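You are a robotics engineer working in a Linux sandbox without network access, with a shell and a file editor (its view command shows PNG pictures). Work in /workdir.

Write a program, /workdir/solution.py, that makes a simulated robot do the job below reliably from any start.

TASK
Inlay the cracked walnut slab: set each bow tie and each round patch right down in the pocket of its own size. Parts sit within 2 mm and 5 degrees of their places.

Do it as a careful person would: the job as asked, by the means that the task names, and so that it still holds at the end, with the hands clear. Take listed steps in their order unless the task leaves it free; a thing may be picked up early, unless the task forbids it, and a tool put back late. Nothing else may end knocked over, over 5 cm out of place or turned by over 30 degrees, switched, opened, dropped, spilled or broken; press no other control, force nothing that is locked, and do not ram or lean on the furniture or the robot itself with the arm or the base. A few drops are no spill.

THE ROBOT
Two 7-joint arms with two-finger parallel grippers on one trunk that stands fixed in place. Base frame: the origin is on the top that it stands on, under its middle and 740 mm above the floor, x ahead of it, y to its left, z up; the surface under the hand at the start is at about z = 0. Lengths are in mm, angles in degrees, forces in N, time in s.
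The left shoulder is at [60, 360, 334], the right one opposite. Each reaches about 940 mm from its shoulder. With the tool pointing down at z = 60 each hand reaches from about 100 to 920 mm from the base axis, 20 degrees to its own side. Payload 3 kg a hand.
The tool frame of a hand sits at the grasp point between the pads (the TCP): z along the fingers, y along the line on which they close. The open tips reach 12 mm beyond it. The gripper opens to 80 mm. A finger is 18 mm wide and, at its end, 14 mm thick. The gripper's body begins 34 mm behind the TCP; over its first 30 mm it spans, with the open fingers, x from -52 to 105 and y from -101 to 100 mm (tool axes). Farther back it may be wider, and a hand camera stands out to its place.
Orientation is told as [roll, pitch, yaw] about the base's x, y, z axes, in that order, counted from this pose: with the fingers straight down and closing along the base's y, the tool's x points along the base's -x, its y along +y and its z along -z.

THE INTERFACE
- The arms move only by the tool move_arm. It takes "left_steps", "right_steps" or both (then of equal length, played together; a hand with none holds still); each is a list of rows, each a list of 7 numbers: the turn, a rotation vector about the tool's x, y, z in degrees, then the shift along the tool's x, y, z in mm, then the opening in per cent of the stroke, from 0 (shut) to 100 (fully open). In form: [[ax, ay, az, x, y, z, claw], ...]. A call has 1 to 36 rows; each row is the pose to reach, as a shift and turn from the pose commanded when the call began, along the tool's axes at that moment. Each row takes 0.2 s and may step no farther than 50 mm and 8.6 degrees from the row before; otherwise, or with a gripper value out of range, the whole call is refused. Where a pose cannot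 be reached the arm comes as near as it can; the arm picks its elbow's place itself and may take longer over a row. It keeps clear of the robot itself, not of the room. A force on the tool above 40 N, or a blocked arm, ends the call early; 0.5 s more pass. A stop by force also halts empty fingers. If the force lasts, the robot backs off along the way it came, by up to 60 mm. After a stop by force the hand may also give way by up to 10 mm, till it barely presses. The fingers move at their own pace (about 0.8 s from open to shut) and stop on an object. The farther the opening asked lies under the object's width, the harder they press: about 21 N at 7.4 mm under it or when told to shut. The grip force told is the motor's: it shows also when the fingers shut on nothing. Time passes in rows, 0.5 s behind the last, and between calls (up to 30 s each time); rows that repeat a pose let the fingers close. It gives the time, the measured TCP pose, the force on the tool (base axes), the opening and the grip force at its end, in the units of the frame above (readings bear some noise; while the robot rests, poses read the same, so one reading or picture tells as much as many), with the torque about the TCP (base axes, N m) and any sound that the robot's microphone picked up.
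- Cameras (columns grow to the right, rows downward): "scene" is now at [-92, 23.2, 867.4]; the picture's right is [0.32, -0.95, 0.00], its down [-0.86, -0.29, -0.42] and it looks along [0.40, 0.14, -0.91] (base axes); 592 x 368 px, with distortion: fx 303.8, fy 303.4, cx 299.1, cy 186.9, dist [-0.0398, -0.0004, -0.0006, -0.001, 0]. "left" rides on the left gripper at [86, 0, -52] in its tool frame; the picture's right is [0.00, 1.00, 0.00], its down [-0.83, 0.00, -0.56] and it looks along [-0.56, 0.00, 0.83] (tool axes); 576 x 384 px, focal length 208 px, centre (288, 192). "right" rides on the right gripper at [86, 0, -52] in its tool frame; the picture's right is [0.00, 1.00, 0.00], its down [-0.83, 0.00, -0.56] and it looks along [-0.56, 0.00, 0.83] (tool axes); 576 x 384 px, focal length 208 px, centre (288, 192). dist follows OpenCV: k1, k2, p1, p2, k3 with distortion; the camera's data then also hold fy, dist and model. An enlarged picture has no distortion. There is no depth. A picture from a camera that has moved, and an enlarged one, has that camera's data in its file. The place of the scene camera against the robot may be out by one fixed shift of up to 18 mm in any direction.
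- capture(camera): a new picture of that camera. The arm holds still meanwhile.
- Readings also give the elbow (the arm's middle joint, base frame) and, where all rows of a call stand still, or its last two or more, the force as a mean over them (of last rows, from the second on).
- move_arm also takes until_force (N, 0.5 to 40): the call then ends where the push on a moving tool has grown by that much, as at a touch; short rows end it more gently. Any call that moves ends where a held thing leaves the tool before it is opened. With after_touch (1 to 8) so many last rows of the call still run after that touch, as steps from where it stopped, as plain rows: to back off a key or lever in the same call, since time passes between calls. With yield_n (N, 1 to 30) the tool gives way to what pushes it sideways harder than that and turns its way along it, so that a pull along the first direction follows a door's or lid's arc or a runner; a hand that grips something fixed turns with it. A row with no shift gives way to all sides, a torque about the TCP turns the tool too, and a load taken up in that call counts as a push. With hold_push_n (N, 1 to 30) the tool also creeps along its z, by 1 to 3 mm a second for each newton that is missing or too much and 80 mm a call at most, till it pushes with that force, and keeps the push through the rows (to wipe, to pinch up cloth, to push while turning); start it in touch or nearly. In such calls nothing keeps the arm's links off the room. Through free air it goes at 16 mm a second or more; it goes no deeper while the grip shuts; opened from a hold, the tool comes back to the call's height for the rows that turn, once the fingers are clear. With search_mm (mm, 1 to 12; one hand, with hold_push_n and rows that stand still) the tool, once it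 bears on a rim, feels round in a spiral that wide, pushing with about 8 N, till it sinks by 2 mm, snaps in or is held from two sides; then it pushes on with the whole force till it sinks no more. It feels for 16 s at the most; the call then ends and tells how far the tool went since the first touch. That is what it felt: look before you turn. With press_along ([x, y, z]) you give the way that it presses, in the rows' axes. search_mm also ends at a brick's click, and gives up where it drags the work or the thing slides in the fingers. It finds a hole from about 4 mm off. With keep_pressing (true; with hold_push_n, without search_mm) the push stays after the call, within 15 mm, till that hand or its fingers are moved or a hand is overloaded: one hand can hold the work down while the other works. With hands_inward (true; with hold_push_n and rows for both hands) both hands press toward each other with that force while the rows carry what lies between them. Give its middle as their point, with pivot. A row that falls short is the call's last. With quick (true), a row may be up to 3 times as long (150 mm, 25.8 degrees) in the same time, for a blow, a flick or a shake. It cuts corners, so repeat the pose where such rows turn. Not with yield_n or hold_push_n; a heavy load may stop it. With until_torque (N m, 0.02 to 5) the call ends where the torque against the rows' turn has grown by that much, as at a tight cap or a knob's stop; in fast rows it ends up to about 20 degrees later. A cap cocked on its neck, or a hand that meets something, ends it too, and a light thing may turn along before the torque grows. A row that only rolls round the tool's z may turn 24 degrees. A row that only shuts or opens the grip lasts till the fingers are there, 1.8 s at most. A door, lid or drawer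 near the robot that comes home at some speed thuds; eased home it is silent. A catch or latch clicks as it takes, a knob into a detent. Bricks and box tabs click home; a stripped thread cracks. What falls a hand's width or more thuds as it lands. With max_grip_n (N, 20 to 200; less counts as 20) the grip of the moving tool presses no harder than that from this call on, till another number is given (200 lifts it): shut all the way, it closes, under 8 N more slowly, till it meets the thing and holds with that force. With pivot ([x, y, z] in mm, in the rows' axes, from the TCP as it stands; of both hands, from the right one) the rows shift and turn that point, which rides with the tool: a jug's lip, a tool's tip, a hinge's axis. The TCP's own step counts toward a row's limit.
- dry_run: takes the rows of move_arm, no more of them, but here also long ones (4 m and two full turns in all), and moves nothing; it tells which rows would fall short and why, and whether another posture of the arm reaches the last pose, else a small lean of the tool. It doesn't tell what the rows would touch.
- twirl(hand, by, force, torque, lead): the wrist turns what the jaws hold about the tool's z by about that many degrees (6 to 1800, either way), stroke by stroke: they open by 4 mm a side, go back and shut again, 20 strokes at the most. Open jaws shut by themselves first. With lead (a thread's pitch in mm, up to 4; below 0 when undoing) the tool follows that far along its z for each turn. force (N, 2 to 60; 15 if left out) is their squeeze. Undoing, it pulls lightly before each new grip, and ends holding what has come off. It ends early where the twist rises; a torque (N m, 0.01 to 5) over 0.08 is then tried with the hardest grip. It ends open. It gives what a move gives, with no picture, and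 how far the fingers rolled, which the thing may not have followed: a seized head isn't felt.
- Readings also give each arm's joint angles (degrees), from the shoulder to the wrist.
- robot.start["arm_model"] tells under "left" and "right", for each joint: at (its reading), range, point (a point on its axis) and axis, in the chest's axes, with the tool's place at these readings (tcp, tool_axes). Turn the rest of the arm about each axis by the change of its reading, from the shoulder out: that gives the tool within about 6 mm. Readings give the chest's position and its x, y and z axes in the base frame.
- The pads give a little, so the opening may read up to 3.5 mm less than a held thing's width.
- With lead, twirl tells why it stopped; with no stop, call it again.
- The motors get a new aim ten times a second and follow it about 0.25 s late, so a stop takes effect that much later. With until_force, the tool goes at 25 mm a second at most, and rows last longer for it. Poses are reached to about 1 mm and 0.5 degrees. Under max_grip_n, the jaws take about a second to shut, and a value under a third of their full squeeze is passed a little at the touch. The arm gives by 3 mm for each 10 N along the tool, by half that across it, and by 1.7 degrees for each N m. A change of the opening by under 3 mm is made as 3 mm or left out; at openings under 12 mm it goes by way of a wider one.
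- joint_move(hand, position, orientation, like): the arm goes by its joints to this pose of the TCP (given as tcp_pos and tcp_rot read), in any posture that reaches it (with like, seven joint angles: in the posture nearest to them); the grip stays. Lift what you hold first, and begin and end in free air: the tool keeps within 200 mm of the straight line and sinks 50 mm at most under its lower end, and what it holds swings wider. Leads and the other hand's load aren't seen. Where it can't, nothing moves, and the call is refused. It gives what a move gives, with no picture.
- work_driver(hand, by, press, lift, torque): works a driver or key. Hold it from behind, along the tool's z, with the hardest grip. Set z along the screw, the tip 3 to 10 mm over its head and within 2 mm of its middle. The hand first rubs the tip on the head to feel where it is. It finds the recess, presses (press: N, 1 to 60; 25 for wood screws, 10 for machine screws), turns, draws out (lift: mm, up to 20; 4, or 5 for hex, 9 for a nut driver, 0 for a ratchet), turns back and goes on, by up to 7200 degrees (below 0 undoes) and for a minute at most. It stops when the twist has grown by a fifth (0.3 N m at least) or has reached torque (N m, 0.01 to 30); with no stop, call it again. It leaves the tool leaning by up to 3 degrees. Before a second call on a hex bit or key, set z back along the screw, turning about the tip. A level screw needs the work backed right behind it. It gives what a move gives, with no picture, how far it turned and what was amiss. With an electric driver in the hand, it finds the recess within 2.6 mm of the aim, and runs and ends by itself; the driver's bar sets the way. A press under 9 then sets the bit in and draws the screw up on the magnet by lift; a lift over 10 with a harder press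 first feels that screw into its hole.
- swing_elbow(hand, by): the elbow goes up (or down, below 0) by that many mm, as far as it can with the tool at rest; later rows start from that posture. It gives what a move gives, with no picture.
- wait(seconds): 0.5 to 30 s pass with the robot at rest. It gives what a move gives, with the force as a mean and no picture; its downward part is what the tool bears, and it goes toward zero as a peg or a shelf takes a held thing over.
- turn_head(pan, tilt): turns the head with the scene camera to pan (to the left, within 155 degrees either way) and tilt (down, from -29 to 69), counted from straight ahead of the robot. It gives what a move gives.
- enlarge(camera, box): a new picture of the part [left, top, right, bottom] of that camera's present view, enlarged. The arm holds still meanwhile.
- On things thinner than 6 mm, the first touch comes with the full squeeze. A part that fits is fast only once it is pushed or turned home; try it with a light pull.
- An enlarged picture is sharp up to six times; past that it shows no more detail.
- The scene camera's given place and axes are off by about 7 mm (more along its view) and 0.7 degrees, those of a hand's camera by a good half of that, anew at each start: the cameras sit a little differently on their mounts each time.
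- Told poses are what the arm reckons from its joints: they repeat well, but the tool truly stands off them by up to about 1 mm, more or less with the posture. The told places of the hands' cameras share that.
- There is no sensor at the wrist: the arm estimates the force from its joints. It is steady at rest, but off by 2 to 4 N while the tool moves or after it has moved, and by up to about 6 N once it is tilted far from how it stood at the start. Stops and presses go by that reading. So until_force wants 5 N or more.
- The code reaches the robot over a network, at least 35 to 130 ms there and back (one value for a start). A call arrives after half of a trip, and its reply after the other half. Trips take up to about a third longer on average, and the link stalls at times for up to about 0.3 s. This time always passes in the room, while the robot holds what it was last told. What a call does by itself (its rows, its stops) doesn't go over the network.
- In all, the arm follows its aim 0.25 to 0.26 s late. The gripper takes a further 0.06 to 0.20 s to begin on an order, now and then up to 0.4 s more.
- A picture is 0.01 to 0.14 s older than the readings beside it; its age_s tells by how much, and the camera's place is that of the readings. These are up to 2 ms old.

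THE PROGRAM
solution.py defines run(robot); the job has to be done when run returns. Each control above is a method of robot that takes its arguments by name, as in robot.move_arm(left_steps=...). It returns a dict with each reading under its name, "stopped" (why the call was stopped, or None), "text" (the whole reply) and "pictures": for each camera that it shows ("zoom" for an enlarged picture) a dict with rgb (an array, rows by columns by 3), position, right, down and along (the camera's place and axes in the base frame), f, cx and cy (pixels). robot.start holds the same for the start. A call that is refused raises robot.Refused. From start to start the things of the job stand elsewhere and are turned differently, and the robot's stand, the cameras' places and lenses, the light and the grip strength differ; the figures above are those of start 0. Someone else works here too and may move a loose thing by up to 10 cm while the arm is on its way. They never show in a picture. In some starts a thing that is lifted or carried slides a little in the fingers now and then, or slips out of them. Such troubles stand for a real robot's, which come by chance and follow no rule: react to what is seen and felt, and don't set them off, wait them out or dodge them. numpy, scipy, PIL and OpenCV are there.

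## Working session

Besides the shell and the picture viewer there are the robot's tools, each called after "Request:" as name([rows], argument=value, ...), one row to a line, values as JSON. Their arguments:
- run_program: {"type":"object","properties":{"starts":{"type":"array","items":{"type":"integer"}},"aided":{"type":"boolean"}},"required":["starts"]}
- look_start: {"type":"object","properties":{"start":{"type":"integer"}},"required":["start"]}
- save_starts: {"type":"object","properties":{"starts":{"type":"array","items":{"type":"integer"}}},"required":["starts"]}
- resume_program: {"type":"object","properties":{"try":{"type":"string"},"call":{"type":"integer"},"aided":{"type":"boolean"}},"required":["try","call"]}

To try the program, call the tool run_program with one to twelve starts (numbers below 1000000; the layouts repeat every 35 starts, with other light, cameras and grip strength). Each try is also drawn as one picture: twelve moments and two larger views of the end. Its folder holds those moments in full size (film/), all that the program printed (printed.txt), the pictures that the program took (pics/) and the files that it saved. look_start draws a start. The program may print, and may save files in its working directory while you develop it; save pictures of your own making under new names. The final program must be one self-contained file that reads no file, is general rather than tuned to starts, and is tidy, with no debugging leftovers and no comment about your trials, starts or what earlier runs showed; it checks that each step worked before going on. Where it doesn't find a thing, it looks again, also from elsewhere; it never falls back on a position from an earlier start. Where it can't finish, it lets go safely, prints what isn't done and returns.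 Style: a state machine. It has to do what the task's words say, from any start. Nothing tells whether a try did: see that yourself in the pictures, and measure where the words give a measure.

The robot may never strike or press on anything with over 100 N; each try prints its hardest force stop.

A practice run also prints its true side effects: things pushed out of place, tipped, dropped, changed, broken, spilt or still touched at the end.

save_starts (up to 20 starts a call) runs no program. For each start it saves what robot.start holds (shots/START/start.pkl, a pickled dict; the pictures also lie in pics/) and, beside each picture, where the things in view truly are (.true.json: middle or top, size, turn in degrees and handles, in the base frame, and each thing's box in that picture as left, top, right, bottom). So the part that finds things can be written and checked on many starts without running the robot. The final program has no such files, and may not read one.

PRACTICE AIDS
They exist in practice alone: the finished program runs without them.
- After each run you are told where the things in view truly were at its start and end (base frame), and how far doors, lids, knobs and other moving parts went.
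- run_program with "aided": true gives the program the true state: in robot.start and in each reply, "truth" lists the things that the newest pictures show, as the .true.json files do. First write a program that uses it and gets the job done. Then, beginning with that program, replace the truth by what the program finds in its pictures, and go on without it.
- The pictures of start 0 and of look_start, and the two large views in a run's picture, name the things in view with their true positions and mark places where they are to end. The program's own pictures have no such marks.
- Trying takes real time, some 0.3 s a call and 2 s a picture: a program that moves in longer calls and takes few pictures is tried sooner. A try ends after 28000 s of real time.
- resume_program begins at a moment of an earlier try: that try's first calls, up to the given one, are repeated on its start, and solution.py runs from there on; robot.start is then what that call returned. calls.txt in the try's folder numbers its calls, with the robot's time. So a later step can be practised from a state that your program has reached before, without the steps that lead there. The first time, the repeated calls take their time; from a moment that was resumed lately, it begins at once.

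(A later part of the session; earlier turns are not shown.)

View /workdir/runs/013_start4/film.png

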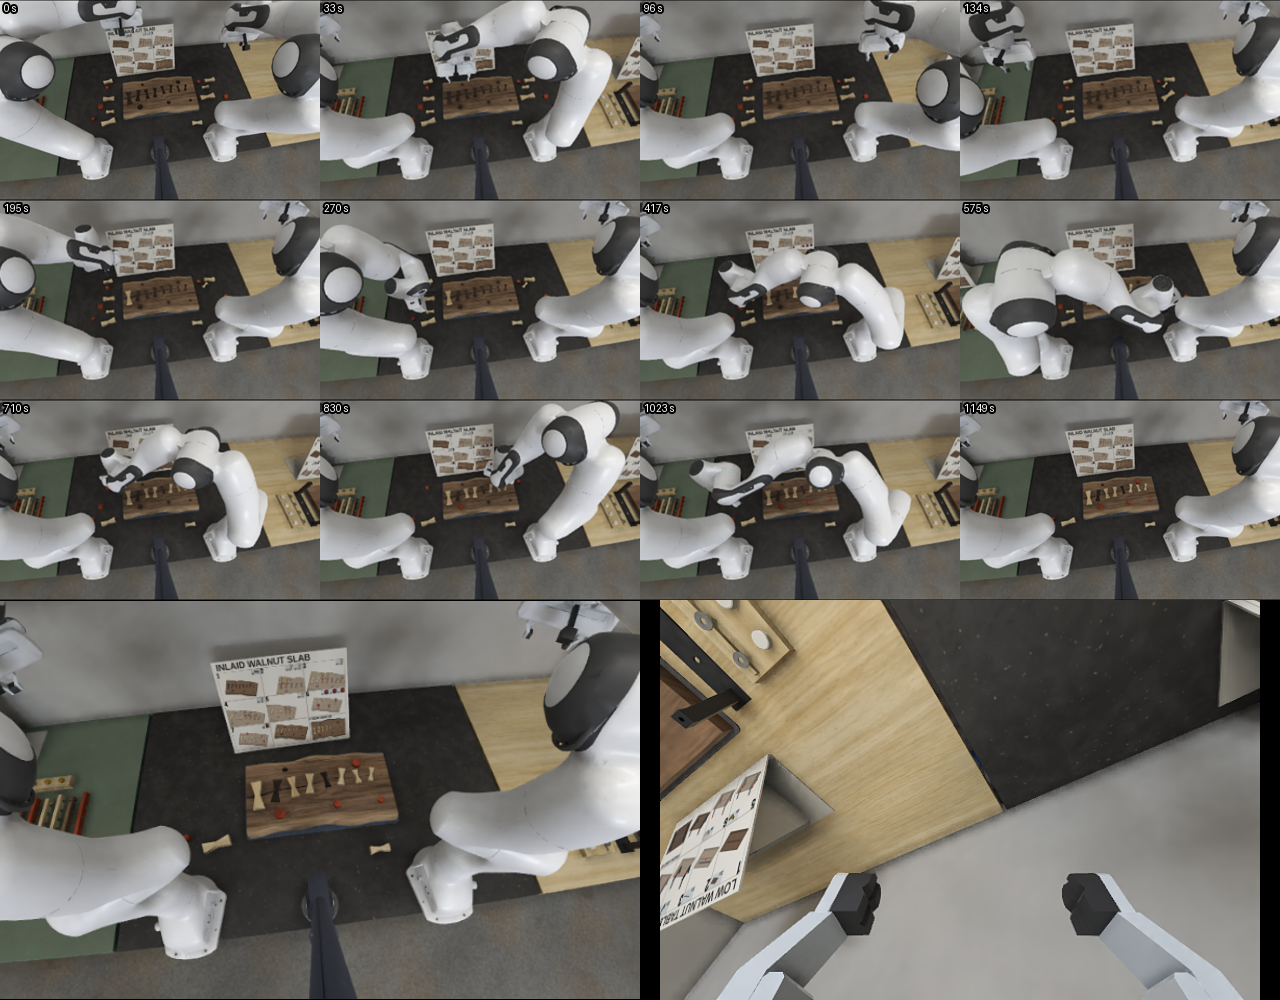

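```bash
cd /workdir; cat src/f_room.py
```

```text
# ------------------------------------------------------------------ the room, and ways through it

TALL = 300.0       # nothing on the benches stands higher
BERTH = 8.0        # kept free round the arm and a carried part
TIP = 12.0         # from the TCP to the fingertips
STAND_OFF = 42.0   # from a grasp to where the hand looks at the part


def back(pose, distance):
    return pose @ frame([0, 0, -distance])


def hand_balls(opening, load=None):
    """Balls (x, y, z, radius, in the tool's frame) that cover the fingers and a held box."""
    w = opening / 2
    finger = [[x, w + y, TIP, 0] for x in (-9, 0, 9) for y in (0, 14)]
    finger += [[0, w + 7, 4, 8], [0, w + 9, -8, 10], [0, w + 19, -23, 14]]
    balls = np.vstack([finger, np.array(finger) * [1, -1, 1, 1]])
    if load is None:
        return balls
    points = np.vstack([corners(load.half * [share, 1, 1]) for share in (1, 0.33)])
    return np.vstack([balls, np.c_[apply(load.pose, points), np.zeros(len(points))]])


def waist(kind):
    """How far the fingers stand apart on the middle of a part."""
    form, size = kind
    return size if form == "round" else TIE_WAIST * size + 4


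def hold(x, width, lift, *angles):
    """The tool in a part's frame, with the lowest fingertip so far over the part's foot."""
    pose = hand_pose([x, 0, 0], *angles)
    lowest = apply(pose, hand_balls(width + 12)[:, :3])[:, 2].min()
    return moved(pose, [0, 0, lift - lowest - THICK / 2])


def seating_holds(kind, pitch=0):
    """Holds (cost, the tool in the part's frame, width) in which a part can be seated."""
    lift = POCKET_DEPTH + (0.5 if pitch else 1.5)
    return [(6 * abs(pitch), hold(0, waist(kind), lift, yaw, pitch), waist(kind))
            for yaw in range(0, 360, 30 if kind[0] == "round" else 180)]


@lru_cache(None)
def fetching_holds(kind):
    """Leaning and off-centre holds too, good for fetching a part out of a tight place."""
    form, size = kind
    if form == "round":
        grips = [(0, 0, yaw, size) for yaw in range(0, 360, 30)]
    else:
        grips = [(0, 0, yaw, waist(kind)) for yaw in (0, 180)]
        grips += [(30, 0, yaw, size) for yaw in (90, 270) if size < STROKE - 8]
        grips += [(60, x, yaw, TIE_END * size) for x in (3 - size / 2, size / 2 - 3) for yaw in (0, 180)]
    return [(cost + abs(pitch) + 5 * abs(roll), hold(x, width, 5, yaw, pitch, roll), width)
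            for (cost, x, yaw, width), pitch, roll
            in product(grips, (0, -15, 15, -30, 30, -45, 45), (0, -9, 9, -16, 16))]


def squared(in_hand, kind):
    """A part's pose in the tool's frame once the shutting fingers have lined it up."""
    across = in_hand[1, :3] * [1, 1, 0]
    if kind[0] == "tie":
        across = across * (np.abs(across) == np.abs(across).max())
    across = in_hand[:3, :3] @ unit(across)
    axes = turn(np.degrees(np.cross(across, [0, 1, 0]))) @ in_hand[:3, :3]
    return frame(in_hand[:3, 3] * [1, 0, 1], axes)


def cheapest(ways):
    return min(filter(None, ways), key=lambda way: way.cost, default=None)


@dataclass
class Reach:
    """How an arm gets to a working pose: in a straight line from a posture near it."""
    arm: Arm
    pose: np.ndarray
    start: np.ndarray
    posture: np.ndarray
    cost: float
    width: float  # of the part between the fingers
    opening: float = STROKE
    part: Part = None


class Room:
    """What stands on the bench, and where the arms can go."""

    def __init__(self, arms):
        self.arms = arms
        self.slab = None
        self.leaflet = None
        self.pockets = []
        self.parts = []   # the loose ones
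        self.failed = []  # Reaches that didn't work

    def other(self, arm):
        return next(a for a in self.arms if a is not arm)

    def large_things(self):
        """The slab, the leaflet, and all that hasn't been looked at, as boxes."""
        def block(x0, x1, y0, y1, top):
            low, high = np.array([x0, y0, -500.0]), np.array([x1, y1, top])
            return Box(frame((low + high) / 2), (high - low) / 2)
        if self.slab is None:
            return [block(-2000, 2000, -2000, 2000, TALL)]
        x, y = self.slab.pose[:2, 3]
        far, side = x + WORK_AREA[0], WORK_AREA[1]
        return [self.slab, block(-2000, 2000, -2000, 2000, 0), block(far, 2000, -2000, 2000, 2000),
                block(0, 2000, y + side, 2000, TALL), block(0, 2000, -2000, y - side, TALL),
                *(self.leaflet or [block(x + SLAB_SIZE[1] / 2, 2000, -2000, 2000, TALL)])]

    def small_things(self, but=None):
        seated = [Box(p.seat, half_size(p.kind)) for p in self.pockets if p.filled and p is not but]
        return seated + [p.box for p in self.parts if p is not but]

    def robot_balls(self, arm, as_it_stands=False):
        """Balls round the head's post and the other arm, parked or as it stands."""
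        other = self.other(arm)
        centres = other.chain.place(other.joints if as_it_stands else other.parked)[0][0]
        return np.vstack([POST, np.c_[centres, other.chain.radius + 15 * (other.chain.link > 1)]])

    def arm_gap(self, arm, postures, as_it_stands=False):
        """How much room the links have in each posture; below 0 is too little."""
        chain = arm.chain
        centres = chain.place(postures)[0]
        gaps = [chain.own_gap(centres, self.robot_balls(arm, as_it_stands))]
        for boxes, links, berth in ((self.large_things(), chain.link >= 3, BERTH),
                                    (self.small_things(), chain.link == 7, 3)):
            gaps += [(b.distance(centres[:, links]) - chain.radius[links]).min(1) - berth for b in boxes]
        return np.min(gaps, 0)

    def hand_gap(self, arm, tools, balls, but=None):
        """How far the fingers and their load stay from all else, at each pose of the tool."""
        tools = np.reshape(tools, (-1, 4, 4))
        centres = rotate(tools[:, None, :3, :3], balls[:, :3]) + tools[:, None, :3, 3]
        own = np.c_[arm.chain.centre, arm.chain.radius][arm.chain.link == 0]
        robot = np.vstack([own, self.robot_balls(arm)])
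        gaps = [b.distance(centres) for b in self.large_things() + self.small_things(but)]
        gaps.append((np.linalg.norm(centres[:, :, None] - robot[:, :3], axis=-1) - robot[:, 3]).min(2))
        return (np.min(gaps, 0) - balls[:, 3]).min(1)

    def posture(self, arm, poses, near=None):
        """The easiest clear posture at the first pose that leads on through the others.

        With near, the one most like that posture.  Gives the posture and its cost.
        """
        chain, cost = [], 0
        for pose in poses:
            q = arm.chain.postures(pose)
            if not len(q):
                return None, np.inf
            if chain:
                change = np.abs(chain[-1][:, None] - q).max(-1)
                q = q[change.argmin(1)]
                cost = np.where(change.min(1) < 20, cost, np.inf)
            chain.append(q)
            cost = np.maximum(cost, arm.chain.effort(q))
        rank = cost if near is None else 0.1 * cost + np.abs(chain[0] - near).sum(1)
        order = np.argsort(rank)[:np.isfinite(rank).sum()]
        for batch in filter(len, (order[:20], order[20:])):
            gap = np.min([self.arm_gap(arm, q[batch]) for q in chain], 0)
            if (gap > 0).any():
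                tight = np.where(gap > 0, 3 * np.maximum(15 - gap, 0), np.inf)
                best = np.argmin(rank[batch] + tight)
                return chain[0][batch[best]], cost[batch[best]] + tight[best]
        return None, np.inf

    def reach(self, arm, pose, start, extra, *grip):
        """The Reach from a start pose to a working pose, or None."""
        alike = sum(way.arm is arm and apart(way.pose, pose) < 12
                    and np.linalg.norm(turn_of(way.pose[:3, :3].T @ pose[:3, :3])) < 12
                    for way in self.failed)
        q, cost = self.posture(arm, [start, between(start, pose, 0.5), pose])
        if q is None or alike > 2:
            return None
        return Reach(arm, pose, start, q, cost + extra + 80 * alike, *grip)

    def route(self, arm, goal, balls):
        """Postures that lead clear of everything from the arm's present one to a goal."""
        def slack(q):
            return np.minimum(self.arm_gap(arm, q, as_it_stands=True),
                              self.hand_gap(arm, arm.chain.place(q)[1], balls) - BERTH)

        def clear(a, b):
            q = np.linspace(a, b, int(np.abs(b - a).max() / 1.5) + 2)
            gaps = slack(q)
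            return (gaps >= np.minimum(np.linspace(gaps[0], gaps[-1], len(q)), 0) - 1).all()
        nodes = [arm.joints, goal]
        if slack(goal)[0] < -BERTH:
            return None
        if clear(*nodes):
            return [goal]
        shifts = [[0, 0, z] for z in (30, 80, 180, 330)]
        shifts += [turn([0, 0, bearing]) @ [120, 0, 50] for bearing in range(0, 360, 60)]
        for q, shift in product(nodes[:2], shifts):
            nodes.append(self.posture(arm, [moved(arm.chain.place(q)[1][0], shift)], near=q)[0])
        for bearing in range(-60, 91, 30):
            for radius, z in ((400, 120), (400, 400), (560, 120)):
                place = arm.chain.shoulder * [1, 1, 0] + turn([0, 0, arm.side * bearing]) @ [radius, 0, z]
                nodes.append(self.posture(arm, [hand_pose(place, arm.side * bearing)])[0])
        nodes = np.array([q for q in nodes if q is not None])
        nodes = nodes[(slack(nodes) > 0) | (np.arange(len(nodes)) < 2)]
        places = arm.chain.place(nodes)[1][:, :3, 3]
        length = (np.abs(nodes[:, None] - nodes).max(-1) + 10
                  + 0.3 * np.linalg.norm(places[:, None] - places, axis=-1))
        checked = set()
        while True:
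            came_from = dijkstra(length, indices=1, return_predecessors=True)[1]
            path = [0]
            while came_from[path[-1]] >= 0:
                path.append(came_from[path[-1]])
            if path[-1] != 1:
                return None
            for a, b in zip(path, path[1:]):
                if (a, b) not in checked and not clear(nodes[a], nodes[b]):
                    length[a, b] = length[b, a] = 0
                    break
                checked.add((a, b))
            else:
                return list(nodes[path[1:]])

    def grasp(self, arm, part, holds, later=0.0):
        """The best of some holds on a part that an arm can take, or None."""
        best = None
        for extra, tool, width in sorted(holds, key=lambda h: h[0]):
            if best and best.cost < later + extra + 25:
                break
            pose = part.pose @ tool
            line = [back(pose, d) for d in (0, 8, 16, 28, STAND_OFF)]
            if self.hand_gap(arm, line[::2], GRIPPER, but=part).min() < 3:
                continue
            for play in (16, 12, 8):
                gap = self.hand_gap(arm, line, hand_balls(width + play), but=part).min()
                if gap > 2 and width + play <= STROKE:
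                    cost = later + extra + 3 * (16 - play + max(6 - gap, 0))
                    best = cheapest([best, self.reach(arm, pose, line[-1], cost, width, width + play, part)])
                    break
        return best

    def insertion(self, arm, pocket, in_hand, width):
        """The best way for an arm to set a held part into a pocket, or None."""
        found = []
        for yaw in range(0, 360, 180 if pocket.kind[0] == "tie" else 30):
            pose = pocket.seat @ upright([0, 0, 0], yaw) @ inv(in_hand)
            gap = self.hand_gap(arm, moved(pose, [0, 0, 7]), hand_balls(width + 8), but=pocket)[0]
            if gap > 1:
                aside = -0.85 * max(pocket.kind[1] - 30, 0) * unit(pose[:3, 0] * [1, 1, 0])
                found.append(self.reach(arm, pose, moved(pose, aside + [0, 0, 47]),
                                        8 * max(6 - gap, 0), width))
        return cheapest(found)

    def resting_place(self, arm, part, in_hand, width, taker, holds):
        """Where an arm can put a held part down for the taker to pick it up well."""
        x, y = self.slab.pose[:2, 3]
        spots = grid([100, y - 520], [x + 200, y + 521], THICK / 2)[::40, ::40].reshape(-1, 3)
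        boxes = [b for b in self.large_things() + self.small_things(part) if b.pose[2, 3] + b.half[2] > 1]
        spots = spots[np.min([b.distance(spots) for b in boxes], 0) > part.kind[1] / 2 + 22]
        radii = np.array([np.linalg.norm((spots - a.chain.shoulder)[:, :2], axis=1) for a in (arm, taker)])
        rank = (np.maximum(np.abs(radii - 500) - 120, 0).sum(0) * 4
                + np.linalg.norm(spots - part.pose[:3, 3], axis=1))
        found = []
        for spot in spots[np.argsort(rank)[:25]]:
            for yaw in range(0, 360, 45):
                rest = upright(spot, yaw)
                pose = rest @ inv(in_hand)
                if self.hand_gap(arm, moved(pose, [0, 0, 8]), hand_balls(width + 16), but=part)[0] < 6:
                    continue
                down = self.reach(arm, pose, moved(pose, [0, 0, 55]), 0, width)
                up = down and self.grasp(taker, Part(part.kind, rest), holds)
                if up:
                    down.cost += up.cost
                    found.append(down)
                    if down.cost < 60:
                        return down
            if len(found) > 6:
                break
        return cheapest(found)
```

```bash
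cd /workdir; cat src/g_job.py
```

```text
# ------------------------------------------------------------------ the job

class State(Enum):
    RISE = auto()
    FIND_SLAB = auto()
    MAP_POCKETS = auto()
    CALIBRATE = auto()
    SURVEY = auto()
    CHOOSE = auto()
    APPROACH = auto()
    PICK = auto()
    SET_DOWN = auto()
    CARRY = auto()
    AIM = auto()
    INSERT = auto()
    PRESS = auto()
    RECOVER = auto()
    INSPECT = auto()
    FINISH = auto()


UP = np.array([0.0, 0.0, 1.0])
MOST_FAILURES = 10  # for one pocket
MOST_SURVEYS = 4    # for one missing part
MOST_STATES = 900


def facing(target, distance, yaw, pitch):
    """The tool's pose in which its camera looks at a target from a distance."""
    tool = hand_pose([0, 0, 0], yaw, pitch)
    camera = tool @ CAMERA
    return moved(tool, np.array(target) - distance * camera[:3, 2] - camera[:3, 3])


def area(low, high, z):
    return [[x, y, z] for x in (low[0], high[0]) for y in (low[1], high[1])]


def name_of(kind):
    return f"{kind[1]} mm " + ("bow tie" if kind[0] == "tie" else "round patch")


class Job:
    """The state machine.  Each state's method does its step and names the next state."""

    def __init__(self, robot):
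        self.arms = [Arm(robot, name) for name in SIDE]
        self.room = Room(self.arms)
        self.arm = None      # the one at work
        self.pocket = None   # the one being filled
        self.part = None     # the one meant for it
        self.way = None      # the Reach under way
        self.taker = None    # the arm that is to take the part over, if it needs a new grip
        self.in_hand = None  # the held part's pose in the tool's frame
        self.goal = None     # the tool's pose with that part seated
        self.surveys = 0
        self.inspections = 0

    def run(self):
        state = State.RISE
        for _ in range(MOST_STATES):
            if state is State.FINISH:
                break
            state = getattr(self, state.name.lower())()
        self.finish()

    # -------------------------------------------------------------- getting about

    def holding(self):
        return self.in_hand is not None and self.arm.width > self.way.width - 6

    def travel(self, arm, posture):
        """Take an arm to a posture, with the other one parked.  True if it got there."""
        other = self.room.other(arm)
        if posture is not arm.parked and np.abs(other.joints - other.parked).max() > 15:
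            self.travel(other, other.parked)
        loaded = arm is self.arm and self.in_hand is not None
        load = Box(self.in_hand, half_size(self.part.kind)) if loaded else None
        for _ in range(3):
            route = self.room.route(arm, posture, hand_balls(arm.width, load))
            if route is None:
                return False
            if arm.follow(route, 90 if loaded else 260):
                return True
            arm.rest()
            if loaded and not self.holding():
                return False
            arm.go(moved(arm.pose, 25 * UP), until_force=15)
        return False

    def hidden_by(self):
        """What may stand between a camera and a loose part."""
        seated = [Box(p.seat, half_size(p.kind) + 2) for p in self.room.pockets if p.filled]
        return seated + (self.room.leaflet or [])

    def view_from(self, arm, pose, points=None):
        """A view with the empty hand at a pose, or None if it can't go there."""
        posture = self.room.posture(arm, [pose])[0]
        if posture is None or not self.travel(arm, posture):
            return None
        if arm.opening < STROKE:
            arm.jaws(STROKE)
        return arm.look(points, self.hidden_by())

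    def overview(self, arm, shift=(0, 0, 0)):
        """A view of the whole slab from above."""
        slab = self.room.slab
        pose = hand_pose(slab.pose[:3, 3] * [1, 1, 0] + [40, 0, 335] + shift, 0, 22)
        return self.view_from(arm, pose, apply(slab.pose, corners(slab.half * [1.04, 0.9, 1])[1::2]))

    def note_parts(self, view, low, high):
        """Bring the list of loose parts up to date within an area."""
        found = find_parts(view, low, high, self.room.slab)

        def stays(part):
            place = part.pose[:3, 3]
            inside = (place[:2] > np.add(low, 55)).all() and (place[:2] < np.subtract(high, 55)).all()
            shown = inside and view.sees(apply(part.pose, corners(half_size(part.kind)))).all()
            return not shown and all(apart(part.pose, new.pose) > 15 for new in found)
        self.room.parts = [p for p in self.room.parts if stays(p)] + found

    def look_around(self, arm, place):
        """Look from above for loose parts near a place."""
        low, high = place[:2] - 170, place[:2] + 170
        outward = yaw_of(frame(axes=np.tile(place - arm.chain.shoulder, (3, 1)).T))
        poses = [facing([*place[:2], 0], distance, outward + yaw, pitch)
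                 for distance, yaw, pitch in product((290, 380), (0, 45, -45), (30, 45))]
        for pose in sorted(poses, key=lambda p: self.room.posture(arm, [p])[1] // 60)[:3]:
            view = self.view_from(arm, pose, area(low, high, 0))
            if view:
                self.note_parts(view, low, high)
                return

    def setback(self, why, state):
        """Count a failure against the pocket in hand and go on to a state that mends it."""
        print(f"{name_of(self.pocket.kind)}: {why}")
        self.pocket.failures += 1
        return state

    # -------------------------------------------------------------- learning the scene

    def rise(self):
        for arm in self.arms:
            arm.go(moved(arm.pose, max(TALL + 70 - arm.pose[2, 3], 0) * UP), 45)
        for arm in self.arms:
            self.travel(arm, arm.parked)
        return State.FIND_SLAB

    def find_slab(self):
        for x, y, pitch in ((380, 200, 25), (430, 100, 30), (370, 280, 10)):
            views = []
            for arm in self.arms:
                view = self.view_from(arm, hand_pose([x, arm.side * y, TALL + 50], 0, pitch))
                if view:
                    arm.cast = arm.cast + view.balance()
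                    views.append(view)
            self.room.slab = find_slab(views)
            if self.room.slab:
                return State.MAP_POCKETS
        print("The slab is not in sight.")
        return State.FINISH

    def map_pockets(self):
        for shift, arm in product(((0, 0, 0), (30, 50, 0), (-20, -50, 0)), self.arms[::-1]):
            view = self.overview(arm, shift)
            found = find_pockets(view, self.room.slab) if view else []
            if len(found) > len(self.room.pockets):
                self.room.pockets = sorted(found, key=lambda p: KINDS.index(p.kind))
            if [p.kind for p in self.room.pockets] == KIT:
                break
        if len(self.room.pockets) < 4:
            print("The pockets are not in sight.")
            return State.FINISH
        return State.CALIBRATE

    def calibrate(self):
        """Find how each camera sits on its hand, from the pockets seen from several sides."""
        slab, pockets = self.room.slab, self.room.pockets
        x, y = slab.pose[:2, 3]
        for arm in self.arms[::-1]:
            views = [self.overview(arm)]
            middle = np.array([x - 20, np.clip(arm.side * 10, y - 110, y + 110), SLAB_TOP])
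            for distance in (250, 330):
                for aside, yaw, pitch in ((-80, 0, 30), (0, -65, 22), (0, 0, 5), (0, 65, 22), (80, 0, 30)):
                    target = middle + [0, aside, 0]
                    views.append(self.view_from(arm, facing(target, distance, yaw, pitch),
                                                area(target - [80, 130, 0], target + [120, 130, 0], SLAB_TOP)))
                views = list(filter(None, views))
                for _ in range(2):
                    sightings = [find_pockets(view, slab) for view in views]
                    arm.mount, places, misfit = calibrate(views, sightings, pockets)
                    for view in views:
                        view.pose = view.told @ arm.mount
                    for pocket, place in zip(pockets, places):
                        pocket.pose = frame(place, pocket.pose[:3, :3])
                if misfit < 0.4 and sum(len(s) > 2 for s in sightings) >= 5:
                    break
            else:
                print(f"The {arm.name} camera's views don't agree.")
                return State.FINISH
            self.room.slab = find_slab(views[:1]) or slab
        return State.SURVEY

    def survey(self):
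        """Look over the whole bench, each time from other places."""
        room = self.room
        x, y = room.slab.pose[:2, 3]
        ahead, aside = ((0, 0), (40, 90), (-10, -90), (80, 30))[self.surveys % 4]
        self.surveys += 1
        middle = self.arms[int(y > 0)]
        strips = [(middle, y - 250, y + 250), (self.arms[0], y + 130, y + WORK_AREA[1]),
                  (self.arms[1], y - WORK_AREA[1], y - 130)]
        for arm, y0, y1 in sorted(strips, key=lambda strip: strip[0] is not middle):
            for hand_x, pitch, x0, x1 in ((x + 100, 12, 260, x + 330), (350, 30, -20, 380)):
                pose = hand_pose([hand_x + ahead, (y0 + y1) / 2 + aside, TALL + 40], 0, pitch)
                view = self.view_from(arm, pose, area((x0, y0), (x1, y1), 0))
                if view and not room.leaflet:
                    leaflet = find_leaflet(arm.look(), room.slab)
                    room.leaflet = None if leaflet is None else leaflet_boxes(leaflet)
                    view.blockers += room.leaflet or []
                if view:
                    self.note_parts(view, (x0, y0), (x1, y1))
        if not room.leaflet and self.surveys < MOST_SURVEYS:
            return State.SURVEY
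        return State.CHOOSE

    # -------------------------------------------------------------- fetching a part

    def choose(self):
        """Take the next empty pocket, and decide which arm fetches which part for it."""
        room = self.room
        self.pocket = next((p for p in room.pockets if not p.filled and p.failures < MOST_FAILURES), None)
        if self.pocket is None:
            return State.INSPECT
        kind = self.pocket.kind
        parts = [p for p in room.parts if p.kind == kind]
        if not parts and self.surveys < MOST_SURVEYS:
            return State.SURVEY
        direct, insertions = [], []
        for pitch in (0, 15, -15) if kind[0] == "round" else (0,):
            holds = seating_holds(kind, pitch)
            for arm in self.arms:
                insertion = room.insertion(arm, self.pocket, inv(holds[0][1]), waist(kind))
                if insertion:
                    insertion.cost += holds[0][0]
                    insertions.append((insertion, pitch))
                    direct += [room.grasp(arm, part, holds, insertion.cost) for part in parts]
            if any(direct):
                break
        self.way, self.taker = cheapest(direct), None
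        if not self.way and insertions:
            insertion, pitch = min(insertions, key=lambda i: i[0].cost)
            self.taker = (insertion.arm, seating_holds(kind, pitch))
            self.way = cheapest(room.grasp(arm, part, fetching_holds(kind))
                                for arm in self.arms for part in parts)
        if not self.way:
            self.pocket.failures = MOST_FAILURES
            self.surveys = 1
            return self.setback("out of reach" if parts else "not found", State.CHOOSE)
        self.arm, self.part = self.way.arm, self.way.part
        return State.APPROACH

    def approach(self):
        """Hover over the part and make sure that it still lies there."""
        arm, way, part = self.arm, self.way, self.part
        if not self.travel(arm, way.posture):
            self.room.failed.append(way)
            return self.setback("no way to it", State.CHOOSE)
        arm.jaws(way.opening)
        view = arm.look(apply(part.pose, corners(half_size(part.kind) + 12)), self.hidden_by())
        fit = fit_part(view, view.stuff(part.kind[0]), part.kind, part.pose, reach=6)
        if fit.seen < 0.3 or fit.agree < 0.6:
            self.room.parts.remove(part)
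            self.look_around(arm, part.pose[:3, 3])
            return self.setback("no longer where it was", State.CHOOSE)
        correction = fit.pose @ inv(part.pose)
        shift = apart(fit.pose, part.pose)
        part.pose = fit.pose
        if shift > 4:
            return State.CHOOSE
        way.pose, way.start = correction @ way.pose, correction @ way.start
        return State.PICK

    def pick(self):
        arm, way, part = self.arm, self.way, self.part
        arm.go(between(way.start, way.pose, 0.4), until_force=10)
        if not arm.stopped:
            arm.go(way.pose, until_force=10)
        gripped = False
        if arm.miss(way.pose) < 3:
            arm.jaws(0)
            gripped = abs(arm.width - way.width) < 5
        if not gripped:
            arm.jaws(way.opening)
            arm.go(way.start)
            self.room.failed.append(way)
            return self.setback("no grip on it", State.CHOOSE)
        self.in_hand = squared(inv(arm.pose) @ part.pose, part.kind)
        self.room.parts.remove(part)
        arm.go(way.start, 15)
        if not self.holding() or not self.measure_in_hand(wide=True):
            return State.RECOVER if not self.holding() else State.SET_DOWN
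        return State.SET_DOWN if self.taker else State.CARRY

    def measure_in_hand(self, wide=False):
        """See how the part sits between the fingers.  True if it was seen well."""
        arm, kind = self.arm, self.part.kind
        guess = arm.pose @ self.in_hand
        view = arm.look(apply(guess, corners(half_size(kind) + 9)))
        mask = view.stuff(kind[0])
        slack = [3, 2, 3, 3, 6, 3 if kind[0] == "tie" else 0]
        for lean, reach in ((0, 4), (0, 9), (-15, 6), (15, 6)):
            start = arm.pose @ step([0, 0, 0, 0, lean, 0]) @ self.in_hand
            fit = fit_shape(view, mask, part_shape(kind), start, slack, reach)
            if fit.seen > 0.25 and fit.agree > 0.65:
                self.in_hand = inv(arm.pose) @ fit.pose
                return True
        return False

    def set_down(self):
        """Put the held part on a free spot of the bench, to be gripped anew."""
        arm, width = self.arm, self.way.width
        self.part.pose = arm.pose @ self.in_hand
        taker = self.taker or (arm, seating_holds(self.part.kind))
        for _ in range(4):
            way = self.room.resting_place(arm, self.part, self.in_hand, width, *taker)
            if way is None or self.travel(arm, way.posture):
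                break
            if not self.holding():
                return State.RECOVER
            self.room.failed.append(way)
        else:
            way = None
        if way is None:
            return State.FINISH
        rest = way.pose @ self.in_hand
        self.measure_in_hand()
        down = rest @ inv(self.in_hand)
        if arm.go(moved(down, 12 * UP)):
            arm.go(moved(down, -4 * UP), 3, until_force=6)
        arm.rest()
        if not self.holding():
            return State.RECOVER
        self.in_hand = None
        arm.jaws(min(width + 16, STROKE))
        arm.go(way.start)
        self.room.parts.append(Part(self.part.kind, rest))
        self.pocket.failures += 1
        return State.CHOOSE

    def recover(self):
        """The part has left the fingers: see where it lies."""
        self.in_hand = None
        self.look_around(self.arm, self.arm.pose[:3, 3])
        return self.setback("slipped out of the fingers", State.CHOOSE)

    # -------------------------------------------------------------- seating it

    def carry(self):
        way = self.room.insertion(self.arm, self.pocket, self.in_hand, self.way.width)
        if way is None:
            return self.setback("this grip doesn't reach the pocket", State.SET_DOWN)
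        self.way = way
        if self.travel(self.arm, way.posture):
            return State.AIM
        if not self.holding():
            return State.RECOVER
        self.room.failed.append(way)
        return self.setback("no way to the pocket", State.SET_DOWN)

    def aim(self):
        """See the held part and its pocket from the same place."""
        arm, pocket, kind = self.arm, self.pocket, self.pocket.kind
        seen = self.measure_in_hand()
        if not self.holding():
            return State.RECOVER
        tips = apply(inv(self.in_hand), hand_balls(arm.width)[:, :3])[:, 2].min() + THICK / 2
        if not seen or tips < 6:
            return self.setback("sits badly in the fingers", State.SET_DOWN)
        held = arm.pose @ self.in_hand
        view = arm.look(apply(pocket.pose, corners(half_size(kind) * [1, 1, 0] + [9, 9, 0])),
                        [Box(held, half_size(kind) + 1), *self.hidden_by()])
        fit = fit_pocket(view, kind, pocket.pose)
        if fit.seen < 0.25 or fit.agree < 0.55:
            return self.setback("its pocket is not in sight", State.SET_DOWN)
        pocket.pose = upright([*fit.pose[:2, 3], SLAB_TOP], yaw_of(fit.pose))
        spin = yaw_of(held) - yaw_of(pocket.pose)
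        if kind[0] == "tie":
            spin -= wrap(spin, 180)
        self.goal = pocket.seat @ upright([0, 0, 0], spin) @ inv(self.in_hand)
        return State.INSERT

    def insert(self):
        """Lower the part until it touches, and feel it into the pocket if it bears on the rim."""
        arm, goal = self.arm, self.goal

        def height():
            return arm.pose[2, 3] - goal[2, 3]
        if arm.go(moved(goal, 30 * UP)) and arm.go(moved(goal, 18 * UP)):
            arm.go(moved(goal, -3 * UP), 4, until_force=7)
            if self.holding() and height() < 15 and apart(arm.pose, goal) < 3:
                arm.push(14, **({"search_mm": 3.5} if height() > 4 else {}))
        arm.rest()
        if not self.holding():
            return State.RECOVER
        if height() < 5.5 and apart(arm.pose, goal) < 4:
            return State.PRESS
        arm.go(moved(arm.pose, 30 * UP), 10)
        again = State.SET_DOWN if self.pocket.failures % 3 == 2 else State.CARRY
        return self.setback("didn't go in", again if self.holding() else State.RECOVER)

    def press(self):
        """Let go, press the part home with the shut fingertips, and feel how high it stands."""
        arm, pocket = self.arm, self.pocket
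        self.in_hand = None
        arm.jaws(arm.width + 10)
        arm.go(moved(arm.pose, 26 * UP), 13)
        arm.jaws(0)
        tips = apply(frame(axes=arm.pose[:3, :3]), hand_balls(0)[:, :3])
        lowest = tips[tips[:, 2] < tips[:, 2].min() + 2].mean(0)
        touch = frame(pocket.seat[:3, 3] + THICK / 2 * UP - lowest, arm.pose[:3, :3])
        arm.go(moved(touch, -4 * UP), 3, until_force=8)
        felt = bool(arm.stopped)
        arm.push(18 if felt else 5)
        proud = arm.pose[2, 3] - touch[2, 3]
        arm.go(moved(arm.pose, 32 * UP))
        if felt and abs(proud) < 1.8:
            pocket.filled, self.surveys = True, 1
            return State.CHOOSE
        self.look_around(arm, pocket.pose[:3, 3])
        return self.setback(f"stands {proud:.1f} mm off its seat", State.CHOOSE)

    # -------------------------------------------------------------- the end

    def inspect(self):
        """Look over the slab, and take up again any pocket that turns out to be empty."""
        self.inspections += 1
        view = self.overview(self.arm or self.arms[0])
        if view is None or self.inspections > 2:
            return State.FINISH
        view.blockers = []
        for pocket in self.room.pockets:
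            top = apply(pocket.seat, [[[x * pocket.kind[1], 0, THICK / 2] for x in (-0.35, -0.2, 0.2, 0.35)]])
            if pocket.filled and view.sample(view.stuff(pocket.kind[0]), top).mean() < 0.4:
                pocket.filled = False
        if any(not p.filled and p.failures < MOST_FAILURES for p in self.room.pockets):
            return State.SURVEY
        return State.FINISH

    def finish(self):
        """Let go of anything still held, clear the hands away, and say what isn't done."""
        if self.in_hand is not None:
            arm, self.in_hand = self.arm, None
            arm.go(moved(arm.pose, (TIP - arm.pose[2, 3]) * UP), 5, until_force=6)
            arm.jaws(min(arm.width + 14, STROKE))
            arm.go(moved(arm.pose, 60 * UP))
        for arm in self.arms:
            self.travel(arm, arm.parked)
        open_kinds = list(KIT)
        for pocket in self.room.pockets:
            if pocket.filled and pocket.kind in open_kinds:
                open_kinds.remove(pocket.kind)
        print("Not seated: " + ", ".join(map(name_of, open_kinds)) if open_kinds else "All parts are seated.")


def run(robot):
    Job(robot).run()
```

```bash
cd /workdir; cat src/c_kin.py src/b_vision.py
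```

```text
# ------------------------------------------------------------------ arm geometry

def spins(axis, angles):
    """Rotation matrices about one axis by many angles (radians)."""
    k = np.cross(np.eye(3), axis)
    a = np.asarray(angles)[..., None, None]
    return np.eye(3) + np.sin(a) * k + (1 - np.cos(a)) * (k @ k)


def angle_about(axis, u, v):
    """The turn about an axis that brings u toward v (radians)."""
    return np.arctan2(np.cross(u, v) @ axis, (u * v).sum(-1) - (u @ axis) * (v @ axis))


def two_turns(first, second, u, v, branch):
    """Angles a, b about two square axes with spin(first, a) spin(second, b) u = v."""
    along_first, along_second = v @ first, u @ second
    rest = (u * u).sum(-1) - along_first ** 2 - along_second ** 2
    across = branch * np.sqrt(np.where(rest >= 0, rest, np.nan))
    middle = (along_first[..., None] * first + along_second[..., None] * second
              + across[..., None] * np.cross(first, second))
    return angle_about(first, middle, v), angle_about(second, u, middle)


def rotate(matrices, v):
    return (matrices @ v[..., None])[..., 0]


POST = np.array([[0, 0, 15, 50], [0, 0, 60, 42], [35, 0, 95, 32], [-25, 0, 95, 32],
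                 [-80, 0, 100, 35]] + [[17 - 0.226 * z, 0, z, 26] for z in range(130, 900, 40)])
GRIPPER = np.array([[0, y, z, 26] for y in (-78, -39, 0, 39, 78) for z in (-59, -95)]
                   + [[90, 0, -60, 22], [55, 0, -80, 14], [-38, 0, -60, 20]], float)


class Chain:
    """One arm's kinematics, and balls that cover its links."""

    def __init__(self, model, chest, tool, side):
        self.at = np.array(model["at"])
        self.low, self.high = np.array(model["range"]).T
        self.point = np.array(model["point"]) + chest
        self.axis = unit(np.array(model["axis"]))
        self.tool = tool
        self.shoulder = shoulder = self.point[0]
        elbow, wrist, flange = self.point[[3, 4, 6]]
        foot, axis, z = shoulder * [1, 1, 0], self.axis, tool[:3, 2]
        upper = unit(self.point[2] - shoulder)
        fore = axis[4] * np.sign(axis[4] @ (wrist - elbow))
        inner = -side * axis[5]
        balls = [(0, foot + [0, 0, 20], 76)]
        balls += [(0, foot + [x, y, 5], 62) for x in (-55, -105) for y in (-36, 36)]
        balls += [(0, foot + [0, 0, h], 62) for h in range(70, 300, 45)]
        balls += [(1, shoulder + s * axis[1], 62) for s in (-60, 0, 60)]
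        balls += [(2, shoulder + s * upper, 60) for s in (80, 150, 220)]
        balls += [(3, elbow + s * axis[3], 60) for s in (-55, 0, 55)]
        balls += [(4, wrist - s * fore, 57) for s in (340, 280, 220)]
        balls += [(5, wrist - s * fore + t * inner, r)
                  for s, t, r in ((150, 50, 42), (80, 80, 36), (0, 70, 52))]
        balls += [(6, wrist, 46)] + [(6, flange - s * z, 46) for s in (150, 107, 65)]
        balls += [(7, flange - 30 * z, 46)]
        balls += [(7, apply(tool, b[:3]), b[3]) for b in GRIPPER]
        self.link, self.centre, self.radius = (np.array(c) for c in zip(*balls))

    def carried(self, q):
        """How far each link has come from the model's posture, as rotations and shifts."""
        change = np.radians(np.atleast_2d(q) - self.at)
        rot, shift = [np.tile(np.eye(3), (len(change), 1, 1))], [np.zeros((len(change), 3))]
        for j in range(7):
            own = spins(self.axis[j], change[:, j])
            shift.append(shift[-1] + rotate(rot[-1], self.point[j] - own @ self.point[j]))
            rot.append(rot[-1] @ own)
        return np.stack(rot, 1), np.stack(shift, 1)

    def place(self, q):
        """The balls' centres and the tool's pose in each posture."""
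        rot, shift = self.carried(q)
        centres = rotate(rot[:, self.link], self.centre) + shift[:, self.link]
        tools = np.tile(np.eye(4), (len(rot), 1, 1))
        tools[:, :3, :3], tools[:, :3, 3] = rot[:, 7], shift[:, 7]
        return centres, tools @ self.tool

    def postures(self, pose, spare=2.5):
        """A fine sample of the postures that reach a pose, with room in every joint."""
        a, shoulder, elbow, wrist = self.axis, self.shoulder, self.point[3], self.point[4]
        last = np.radians(np.arange(self.low[6], self.high[6], 2.0) - self.at[6])
        last = np.tile(last, 4)
        wrist_way = np.repeat([1, 1, -1, -1], len(last) // 4)
        shoulder_way = np.repeat([1, -1, 1, -1], len(last) // 4)
        goal = pose @ inv(self.tool)
        undo = spins(a[6], -last)
        whole = goal[:3, :3] @ undo
        reach = apply(goal, undo @ (wrist - self.point[6]) + self.point[6]) - shoulder
        u, v = wrist - elbow, shoulder - elbow
        with np.errstate(invalid="ignore"):
            cosine = (u @ u + v @ v - (reach ** 2).sum(1)) / (2 * np.sqrt((u @ u) * (v @ v)))
            inside = angle_about(a[3], u, v)
            bend = inside - np.sign(inside) * np.arccos(cosine)
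        bent = spins(a[3], bend)
        back = bent.transpose(0, 2, 1) @ v - u
        q5, q6 = two_turns(a[4], a[5], -rotate(whole.transpose(0, 2, 1), reach), back, wrist_way)
        first = whole @ (bent @ spins(a[4], q5) @ spins(a[5], q6)).transpose(0, 2, 1)
        q1, q2 = two_turns(a[0], a[1], np.tile(a[2], (len(last), 1)), first @ a[2], shoulder_way)
        rest = (spins(a[0], q1) @ spins(a[1], q2)).transpose(0, 2, 1) @ first
        q3 = angle_about(a[2], np.tile(a[1], (len(last), 1)), rest @ a[1])
        q = self.at + np.degrees(np.stack([q1, q2, q3, bend, q5, q6, last], 1))
        middle = (self.low + self.high) / 2
        q = middle + wrap(q[np.isfinite(q).all(1)] - middle)
        return q[((q > self.low + spare) & (q < self.high - spare)).all(1)]

    def effort(self, q):
        """How far postures are from the easy one, with the elbow up and no joint near its end."""
        spare = np.minimum(q - self.low, self.high - q)
        return (np.abs(q[:, 2]) + 0.4 * np.abs(q[:, 4]) + 4 * np.maximum(15 - spare, 0).sum(1)
                + 3 * np.maximum(55 - q[:, 3], 0))

    def own_gap(self, centres, others):
        """The least gap between the arm and itself, the head's post or other balls."""
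        def gap(mine, where, radii):
            far = np.linalg.norm(centres[:, mine, None] - where[:, None], axis=-1)
            return (far - self.radius[mine, None] - radii).min((1, 2))
        trunk, upper = self.link <= 1, self.link == 2
        return np.minimum.reduce([
            gap(self.link >= 5, centres[:, trunk], self.radius[trunk]),
            gap(self.link >= 6, centres[:, upper], self.radius[upper]),
            gap(self.link >= 2, others[None, :, :3], others[:, 3])])


# ------------------------------------------------------------------ shapes

def rim(kind, inset):
    """The outline of a kind, drawn in by an inset, as convex polygons."""
    form, size = kind
    if form == "round":
        a = np.linspace(0, 2 * np.pi, 72, endpoint=False)
        return [np.c_[np.cos(a), np.sin(a)] * (size / 2 - inset)]
    slope = TIE_END - TIE_WAIST
    end, waist = size / 2 - inset, TIE_WAIST * size / 2 - inset * np.hypot(1, slope)
    wide = waist + slope * end
    half = np.array([[0, -waist], [end, -wide], [end, wide], [0, waist]])
    return [half, -half]


def layers(kind, levels):
    """Convex pieces made of outlines at (height, inset) levels."""
    rings = [[np.c_[p, np.full(len(p), z)] for p in rim(kind, inset)] for z, inset in levels]
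    return [np.vstack(piece) for piece in zip(*rings)]


@lru_cache(None)
def part_shape(kind):
    h = THICK / 2
    return layers(kind, [(-h, CHAMFER), (CHAMFER - h, 0), (h - CHAMFER, 0), (h, CHAMFER)])


@lru_cache(None)
def pocket_shape(kind):
    return layers(kind, [(0, -POCKET_PLAY)])


def half_size(kind):
    form, size = kind
    return np.array([size, size * TIE_END if form == "tie" else size, THICK]) / 2


def corners(half):
    return np.array([[x, y, z] for x in (-1, 1) for y in (-1, 1) for z in (-1, 1)]) * half


@dataclass(eq=False)
class Box:
    pose: np.ndarray
    half: np.ndarray

    def distance(self, points):
        out = np.abs(apply(inv(self.pose), points)) - self.half
        return np.linalg.norm(np.maximum(out, 0), axis=-1) + np.minimum(out.max(-1), 0)

    def blocks(self, eye, points):
        """Whether the box lies between an eye and each point."""
        local = inv(self.pose)
        start = apply(local, eye)
        way = apply(local, points) - start + 1e-9
        a, b = (-self.half - start) / way, (self.half - start) / way
        enter, leave = np.minimum(a, b).max(-1), np.maximum(a, b).min(-1)
        return (enter < leave) & (enter < 1) & (leave > 0)


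def hand_boxes(tool, width):
    """What hides things from a hand's own camera: its fingers and its body."""
    boxes = [Box(tool @ frame([0, 0, -64]), np.array([24, 105, 31]))]
    for s in (-1, 1):
        boxes.append(Box(tool @ frame([0, s * (width / 2 + 9), 0]), np.array([11, 8.5, 14])))
        boxes.append(Box(tool @ frame([0, s * (width / 2 + 19), -22]), np.array([13, 15, 13])))
    return boxes


# ------------------------------------------------------------------ pictures

class View:
    """A picture, the pose of its camera, and the things known to stand in its way."""

    def __init__(self, picture, mount, cast, blockers):
        axes = np.stack([picture[k] for k in ("right", "down", "along")], 1)
        self.told = frame(picture["position"], Rotation.from_matrix(axes).as_matrix())
        self.pose = self.told @ mount
        self.f = picture["f"]
        self.centre = np.array([picture["cx"], picture["cy"]]) - 0.5
        self.rgb = picture["rgb"].astype(np.float32)
        self.size = np.array(self.rgb.shape[1::-1])
        self.blockers = list(blockers)
        log = np.log(cv2.GaussianBlur(self.rgb, (0, 0), 0.8) + 4)
        self.hue = -np.diff(log, axis=-1) - np.float32(cast)  # log red/green, log green/blue
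        self.light = log[..., 1]

    def balance(self):
        """Make the dark bench grey, and give the change of hue that this took."""
        cast = np.median(self.hue[self.light < np.percentile(self.light, 30)], 0)
        self.hue -= cast
        return cast

    def project(self, points, pose=None):
        local = apply(inv(self.pose if pose is None else pose), points)
        return local[..., :2] / np.maximum(local[..., 2:], 1e-3) * self.f + self.centre

    def pixels_per_mm(self, point):
        return self.f / max(apply(inv(self.pose), point)[2], 1.0)

    def sees(self, points, border=3):
        uv = self.project(points)
        seen = ((uv >= border) & (uv < self.size - border)).all(-1)
        for box in self.blockers:
            seen &= ~box.blocks(self.pose[:3, 3], points)
        return seen

    def sample(self, image, points):
        uv = self.project(points).astype(np.float32)
        return cv2.remap(np.float32(image), uv[..., 0], uv[..., 1], cv2.INTER_LINEAR)

    def stuff(self, form):
        """How much each pixel looks like maple (for a tie) or red wood (for a round)."""
        red, yellow = self.hue[..., 0], self.hue[..., 1]
        if form == "round":
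            return ramp(red - 0.5 * np.maximum(yellow, 0), 0.19, 0.27)
        return (ramp(yellow, 0.05, 0.11) * ramp(red, -0.07, -0.03)
                * ramp(0.68 * yellow - red, -0.02, 0.02))

    def walnut(self):
        red, yellow = self.hue[..., 0], self.hue[..., 1]
        return ramp(red, 0.06, 0.12) * ramp(red - 0.45 * yellow, -0.02, 0.03)

    def paper(self):
        grey = ramp(-np.abs(self.hue).max(-1), -0.25, -0.15)
        return grey * ramp(self.light - np.percentile(self.light, 15), 0.6, 0.9)


def ramp(x, low, high):
    return np.clip((x - low) / (high - low), 0, 1)


def grid(low, high, z):
    """A level grid of points, 1 mm apart, with x along its columns."""
    x, y = np.meshgrid(np.arange(low[0], high[0]), np.arange(low[1], high[1]))
    return np.stack([x, y, np.full(x.shape, z)], -1).astype(float)


def visible(view, points):
    """Which points of a grid a view shows."""
    coarse = view.sees(points[::4, ::4]).astype(np.uint8)
    return cv2.resize(coarse, points.shape[1::-1], interpolation=cv2.INTER_NEAREST) > 0


@lru_cache(None)
def stencil(kind, yaw):
    """Weights that give 1 on an outline of this kind with nothing round it."""
    half = kind[1] // 2 + 12

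    def drawn(inset):
        image = np.zeros((2 * half + 1,) * 2, np.uint8)
        for polygon in rim(kind, inset):
            points = polygon @ turn([0, 0, yaw])[:2, :2].T + half
            cv2.fillConvexPoly(image, np.int32(np.round(points * 16)), 1, shift=4)
        return image.astype(np.float32)
    inside, around = drawn(1.0), drawn(-4.0) - drawn(-1.0)
    return inside / inside.sum() - around / around.sum()


def find_outlines(plan, low, kinds, least):
    """The outlines of these kinds in a top view, best first: (kind, [x, y], yaw, score)."""
    count, _, boxes, _ = cv2.connectedComponentsWithStats(np.uint8(plan > 0.5))
    marks = np.zeros(plan.shape, np.uint8)
    for x, y, w, h, area in boxes[1:]:
        if area > 100:
            marks[max(y - 6, 0):y + h + 6, max(x - 6, 0):x + w + 6] = 1
    count, _, boxes, _ = cv2.connectedComponentsWithStats(marks)
    found = []
    for x, y, w, h, _ in boxes[1:]:
        patch = np.float32(plan[y:y + h, x:x + w])
        tries = [(k, yaw) for k in kinds if k[1] < np.hypot(w, h)
                 for yaw in (range(-90, 90, 5) if k[0] == "tie" else [0])]
        best, which = np.zeros(patch.shape, np.float32), np.zeros(patch.shape, int)
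        for i, (kind, yaw) in enumerate(tries):
            score = cv2.filter2D(patch, -1, stencil(kind, yaw), borderType=cv2.BORDER_CONSTANT)
            which[score > best] = i
            best = np.maximum(best, score)
        while best.max() > least:
            row, column = np.unravel_index(best.argmax(), best.shape)
            kind, yaw = tries[which[row, column]]
            found.append((kind, np.array(low) + [x + column, y + row], yaw, float(best.max())))
            box = corners(half_size(kind) + 6)[::2, :2] @ turn([0, 0, yaw])[:2, :2].T
            cv2.fillConvexPoly(best, cv2.convexHull(np.int32(box + [column, row])), 0)
    return sorted(found, key=lambda f: -f[3])


def silhouette(view, pieces, pose):
    """Points (in the shape's frame) round a shape's outline in a view, and outward normals."""
    hulls = []
    for piece in pieces:
        uv = view.project(apply(pose, piece))
        order = cv2.convexHull(np.float32(uv), returnPoints=False).ravel()
        order = np.append(order, order[0])
        hulls.append((piece[order], uv[order]))
    points, normals = [], []
    for i, (solid, flat) in enumerate(hulls):
        sides = np.diff(flat, axis=0)
        length = np.linalg.norm(sides, axis=1) + 1e-9
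        ends = np.cumsum(length)
        stations = (np.arange(90) + 0.5) / 90 * ends[-1]
        k = np.searchsorted(ends, stations)
        share = 1 - (ends[k] - stations) / length[k]
        point = solid[k] + share[:, None] * (solid[k + 1] - solid[k])
        uv = view.project(apply(pose, point))
        normal = unit(sides[k] @ [[0, -1], [1, 0]])
        normal *= np.sign(((uv - flat.mean(0)) * normal).sum(1))[:, None]
        for _, other in hulls[:i] + hulls[i + 1:]:
            free = [cv2.pointPolygonTest(np.float32(other), tuple(p), True) < -2 for p in uv]
            point, normal, uv = point[free], normal[free], uv[free]
        points.append(point)
        normals.append(normal)
    return np.vstack(points), np.vstack(normals)


def find_edges(view, mask, uv, normals, reach, sharp):
    """How far along each normal the mask ends (pixels), and whether it clearly does."""
    steps = np.arange(-reach - 6, reach + 6.1, 0.5)
    lines = np.float32(uv[:, None] + normals[:, None] * steps[:, None])

    def along(image):
        return cv2.remap(image, lines[..., 0], lines[..., 1], cv2.INTER_LINEAR,
                         borderMode=cv2.BORDER_REPLICATE)
    fall = -gaussian_filter1d(along(np.float32(mask)), 3.0, axis=1, order=1) * 7.5
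    fall[:, np.abs(steps) > reach] = 0
    at = (fall * (1 - 0.4 * np.abs(steps) / reach)).argmax(1)
    rows = np.arange(len(uv))
    clear = fall[rows, at] > 0.3
    if not sharp:
        return steps[at], clear
    change = np.linalg.norm(gaussian_filter1d(along(view.rgb), 1.6, axis=1, order=1), axis=-1)
    at = np.where(np.abs(steps - steps[at, None]) <= 2, change, 0).argmax(1).clip(1, len(steps) - 2)
    a, b, c = (change[rows, at + d] for d in (-1, 0, 1))
    peak = (b >= a) & (b >= c)
    return steps[at] + 0.25 * (c - a) / np.maximum(2 * b - a - c, 1e-6) * peak, clear & peak


@dataclass
class Fit:
    pose: np.ndarray
    scale: float
    seen: float   # the share of the outline that is in view
    agree: float  # the share of that which lies on an edge


def fit_shape(view, mask, pieces, guess, slack, reach=4.0, stretch=1e-4):
    """Fit a shape's outline to the edges of a mask.

    slack holds the expected errors of the guess along and about its own axes, stretch
    that of the size; reach is how far off (mm) the edges may lie at first.
    """
    sigma = np.append(np.maximum(slack, 1e-3), stretch)
    x = np.zeros(7)
    per_mm = view.pixels_per_mm(guess[:3, 3])

    def image_of(x, points):
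        return view.project(apply(guess @ step(x[:6]), points * (1 + x[6])))
    for share in (1, 1, 0.6, 0.35, 0.2, 0, 0):
        pose = guess @ step(x[:6])
        points, normals = silhouette(view, pieces, pose)
        seen = view.sees(apply(pose, points))
        if seen.sum() < 12:
            return Fit(pose, 1.0, 0.0, 0.0)
        points, normals = points[seen], normals[seen]
        span = max(share * reach * per_mm, 3.0)
        uv = image_of(x, points)
        off, clear = find_edges(view, mask, uv, normals, span, sharp=share == 0)
        edge = (uv * normals).sum(1) + off
        slope = np.stack([((image_of(x + d, points) - uv) * normals).sum(1) / 1e-3
                          for d in np.eye(7) * 1e-3], 1)
        noise = max(0.3 * share * span, 0.6)
        for _ in range(6):
            miss = edge - (image_of(x, points) * normals).sum(1)
            weight = clear / (1 + (miss / noise) ** 2) ** 2 / (1 + share * 3) ** 2
            normal = slope.T @ (slope * weight[:, None]) + np.diag(sigma ** -2.0)
            x = x + np.linalg.solve(normal, slope.T @ (weight * miss) - x / sigma ** 2)
    good = clear & (np.abs(miss) < max(1.0, 0.25 * per_mm))
    return Fit(guess @ step(x[:6]), 1 + x[6], seen.mean(), good.mean())
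```

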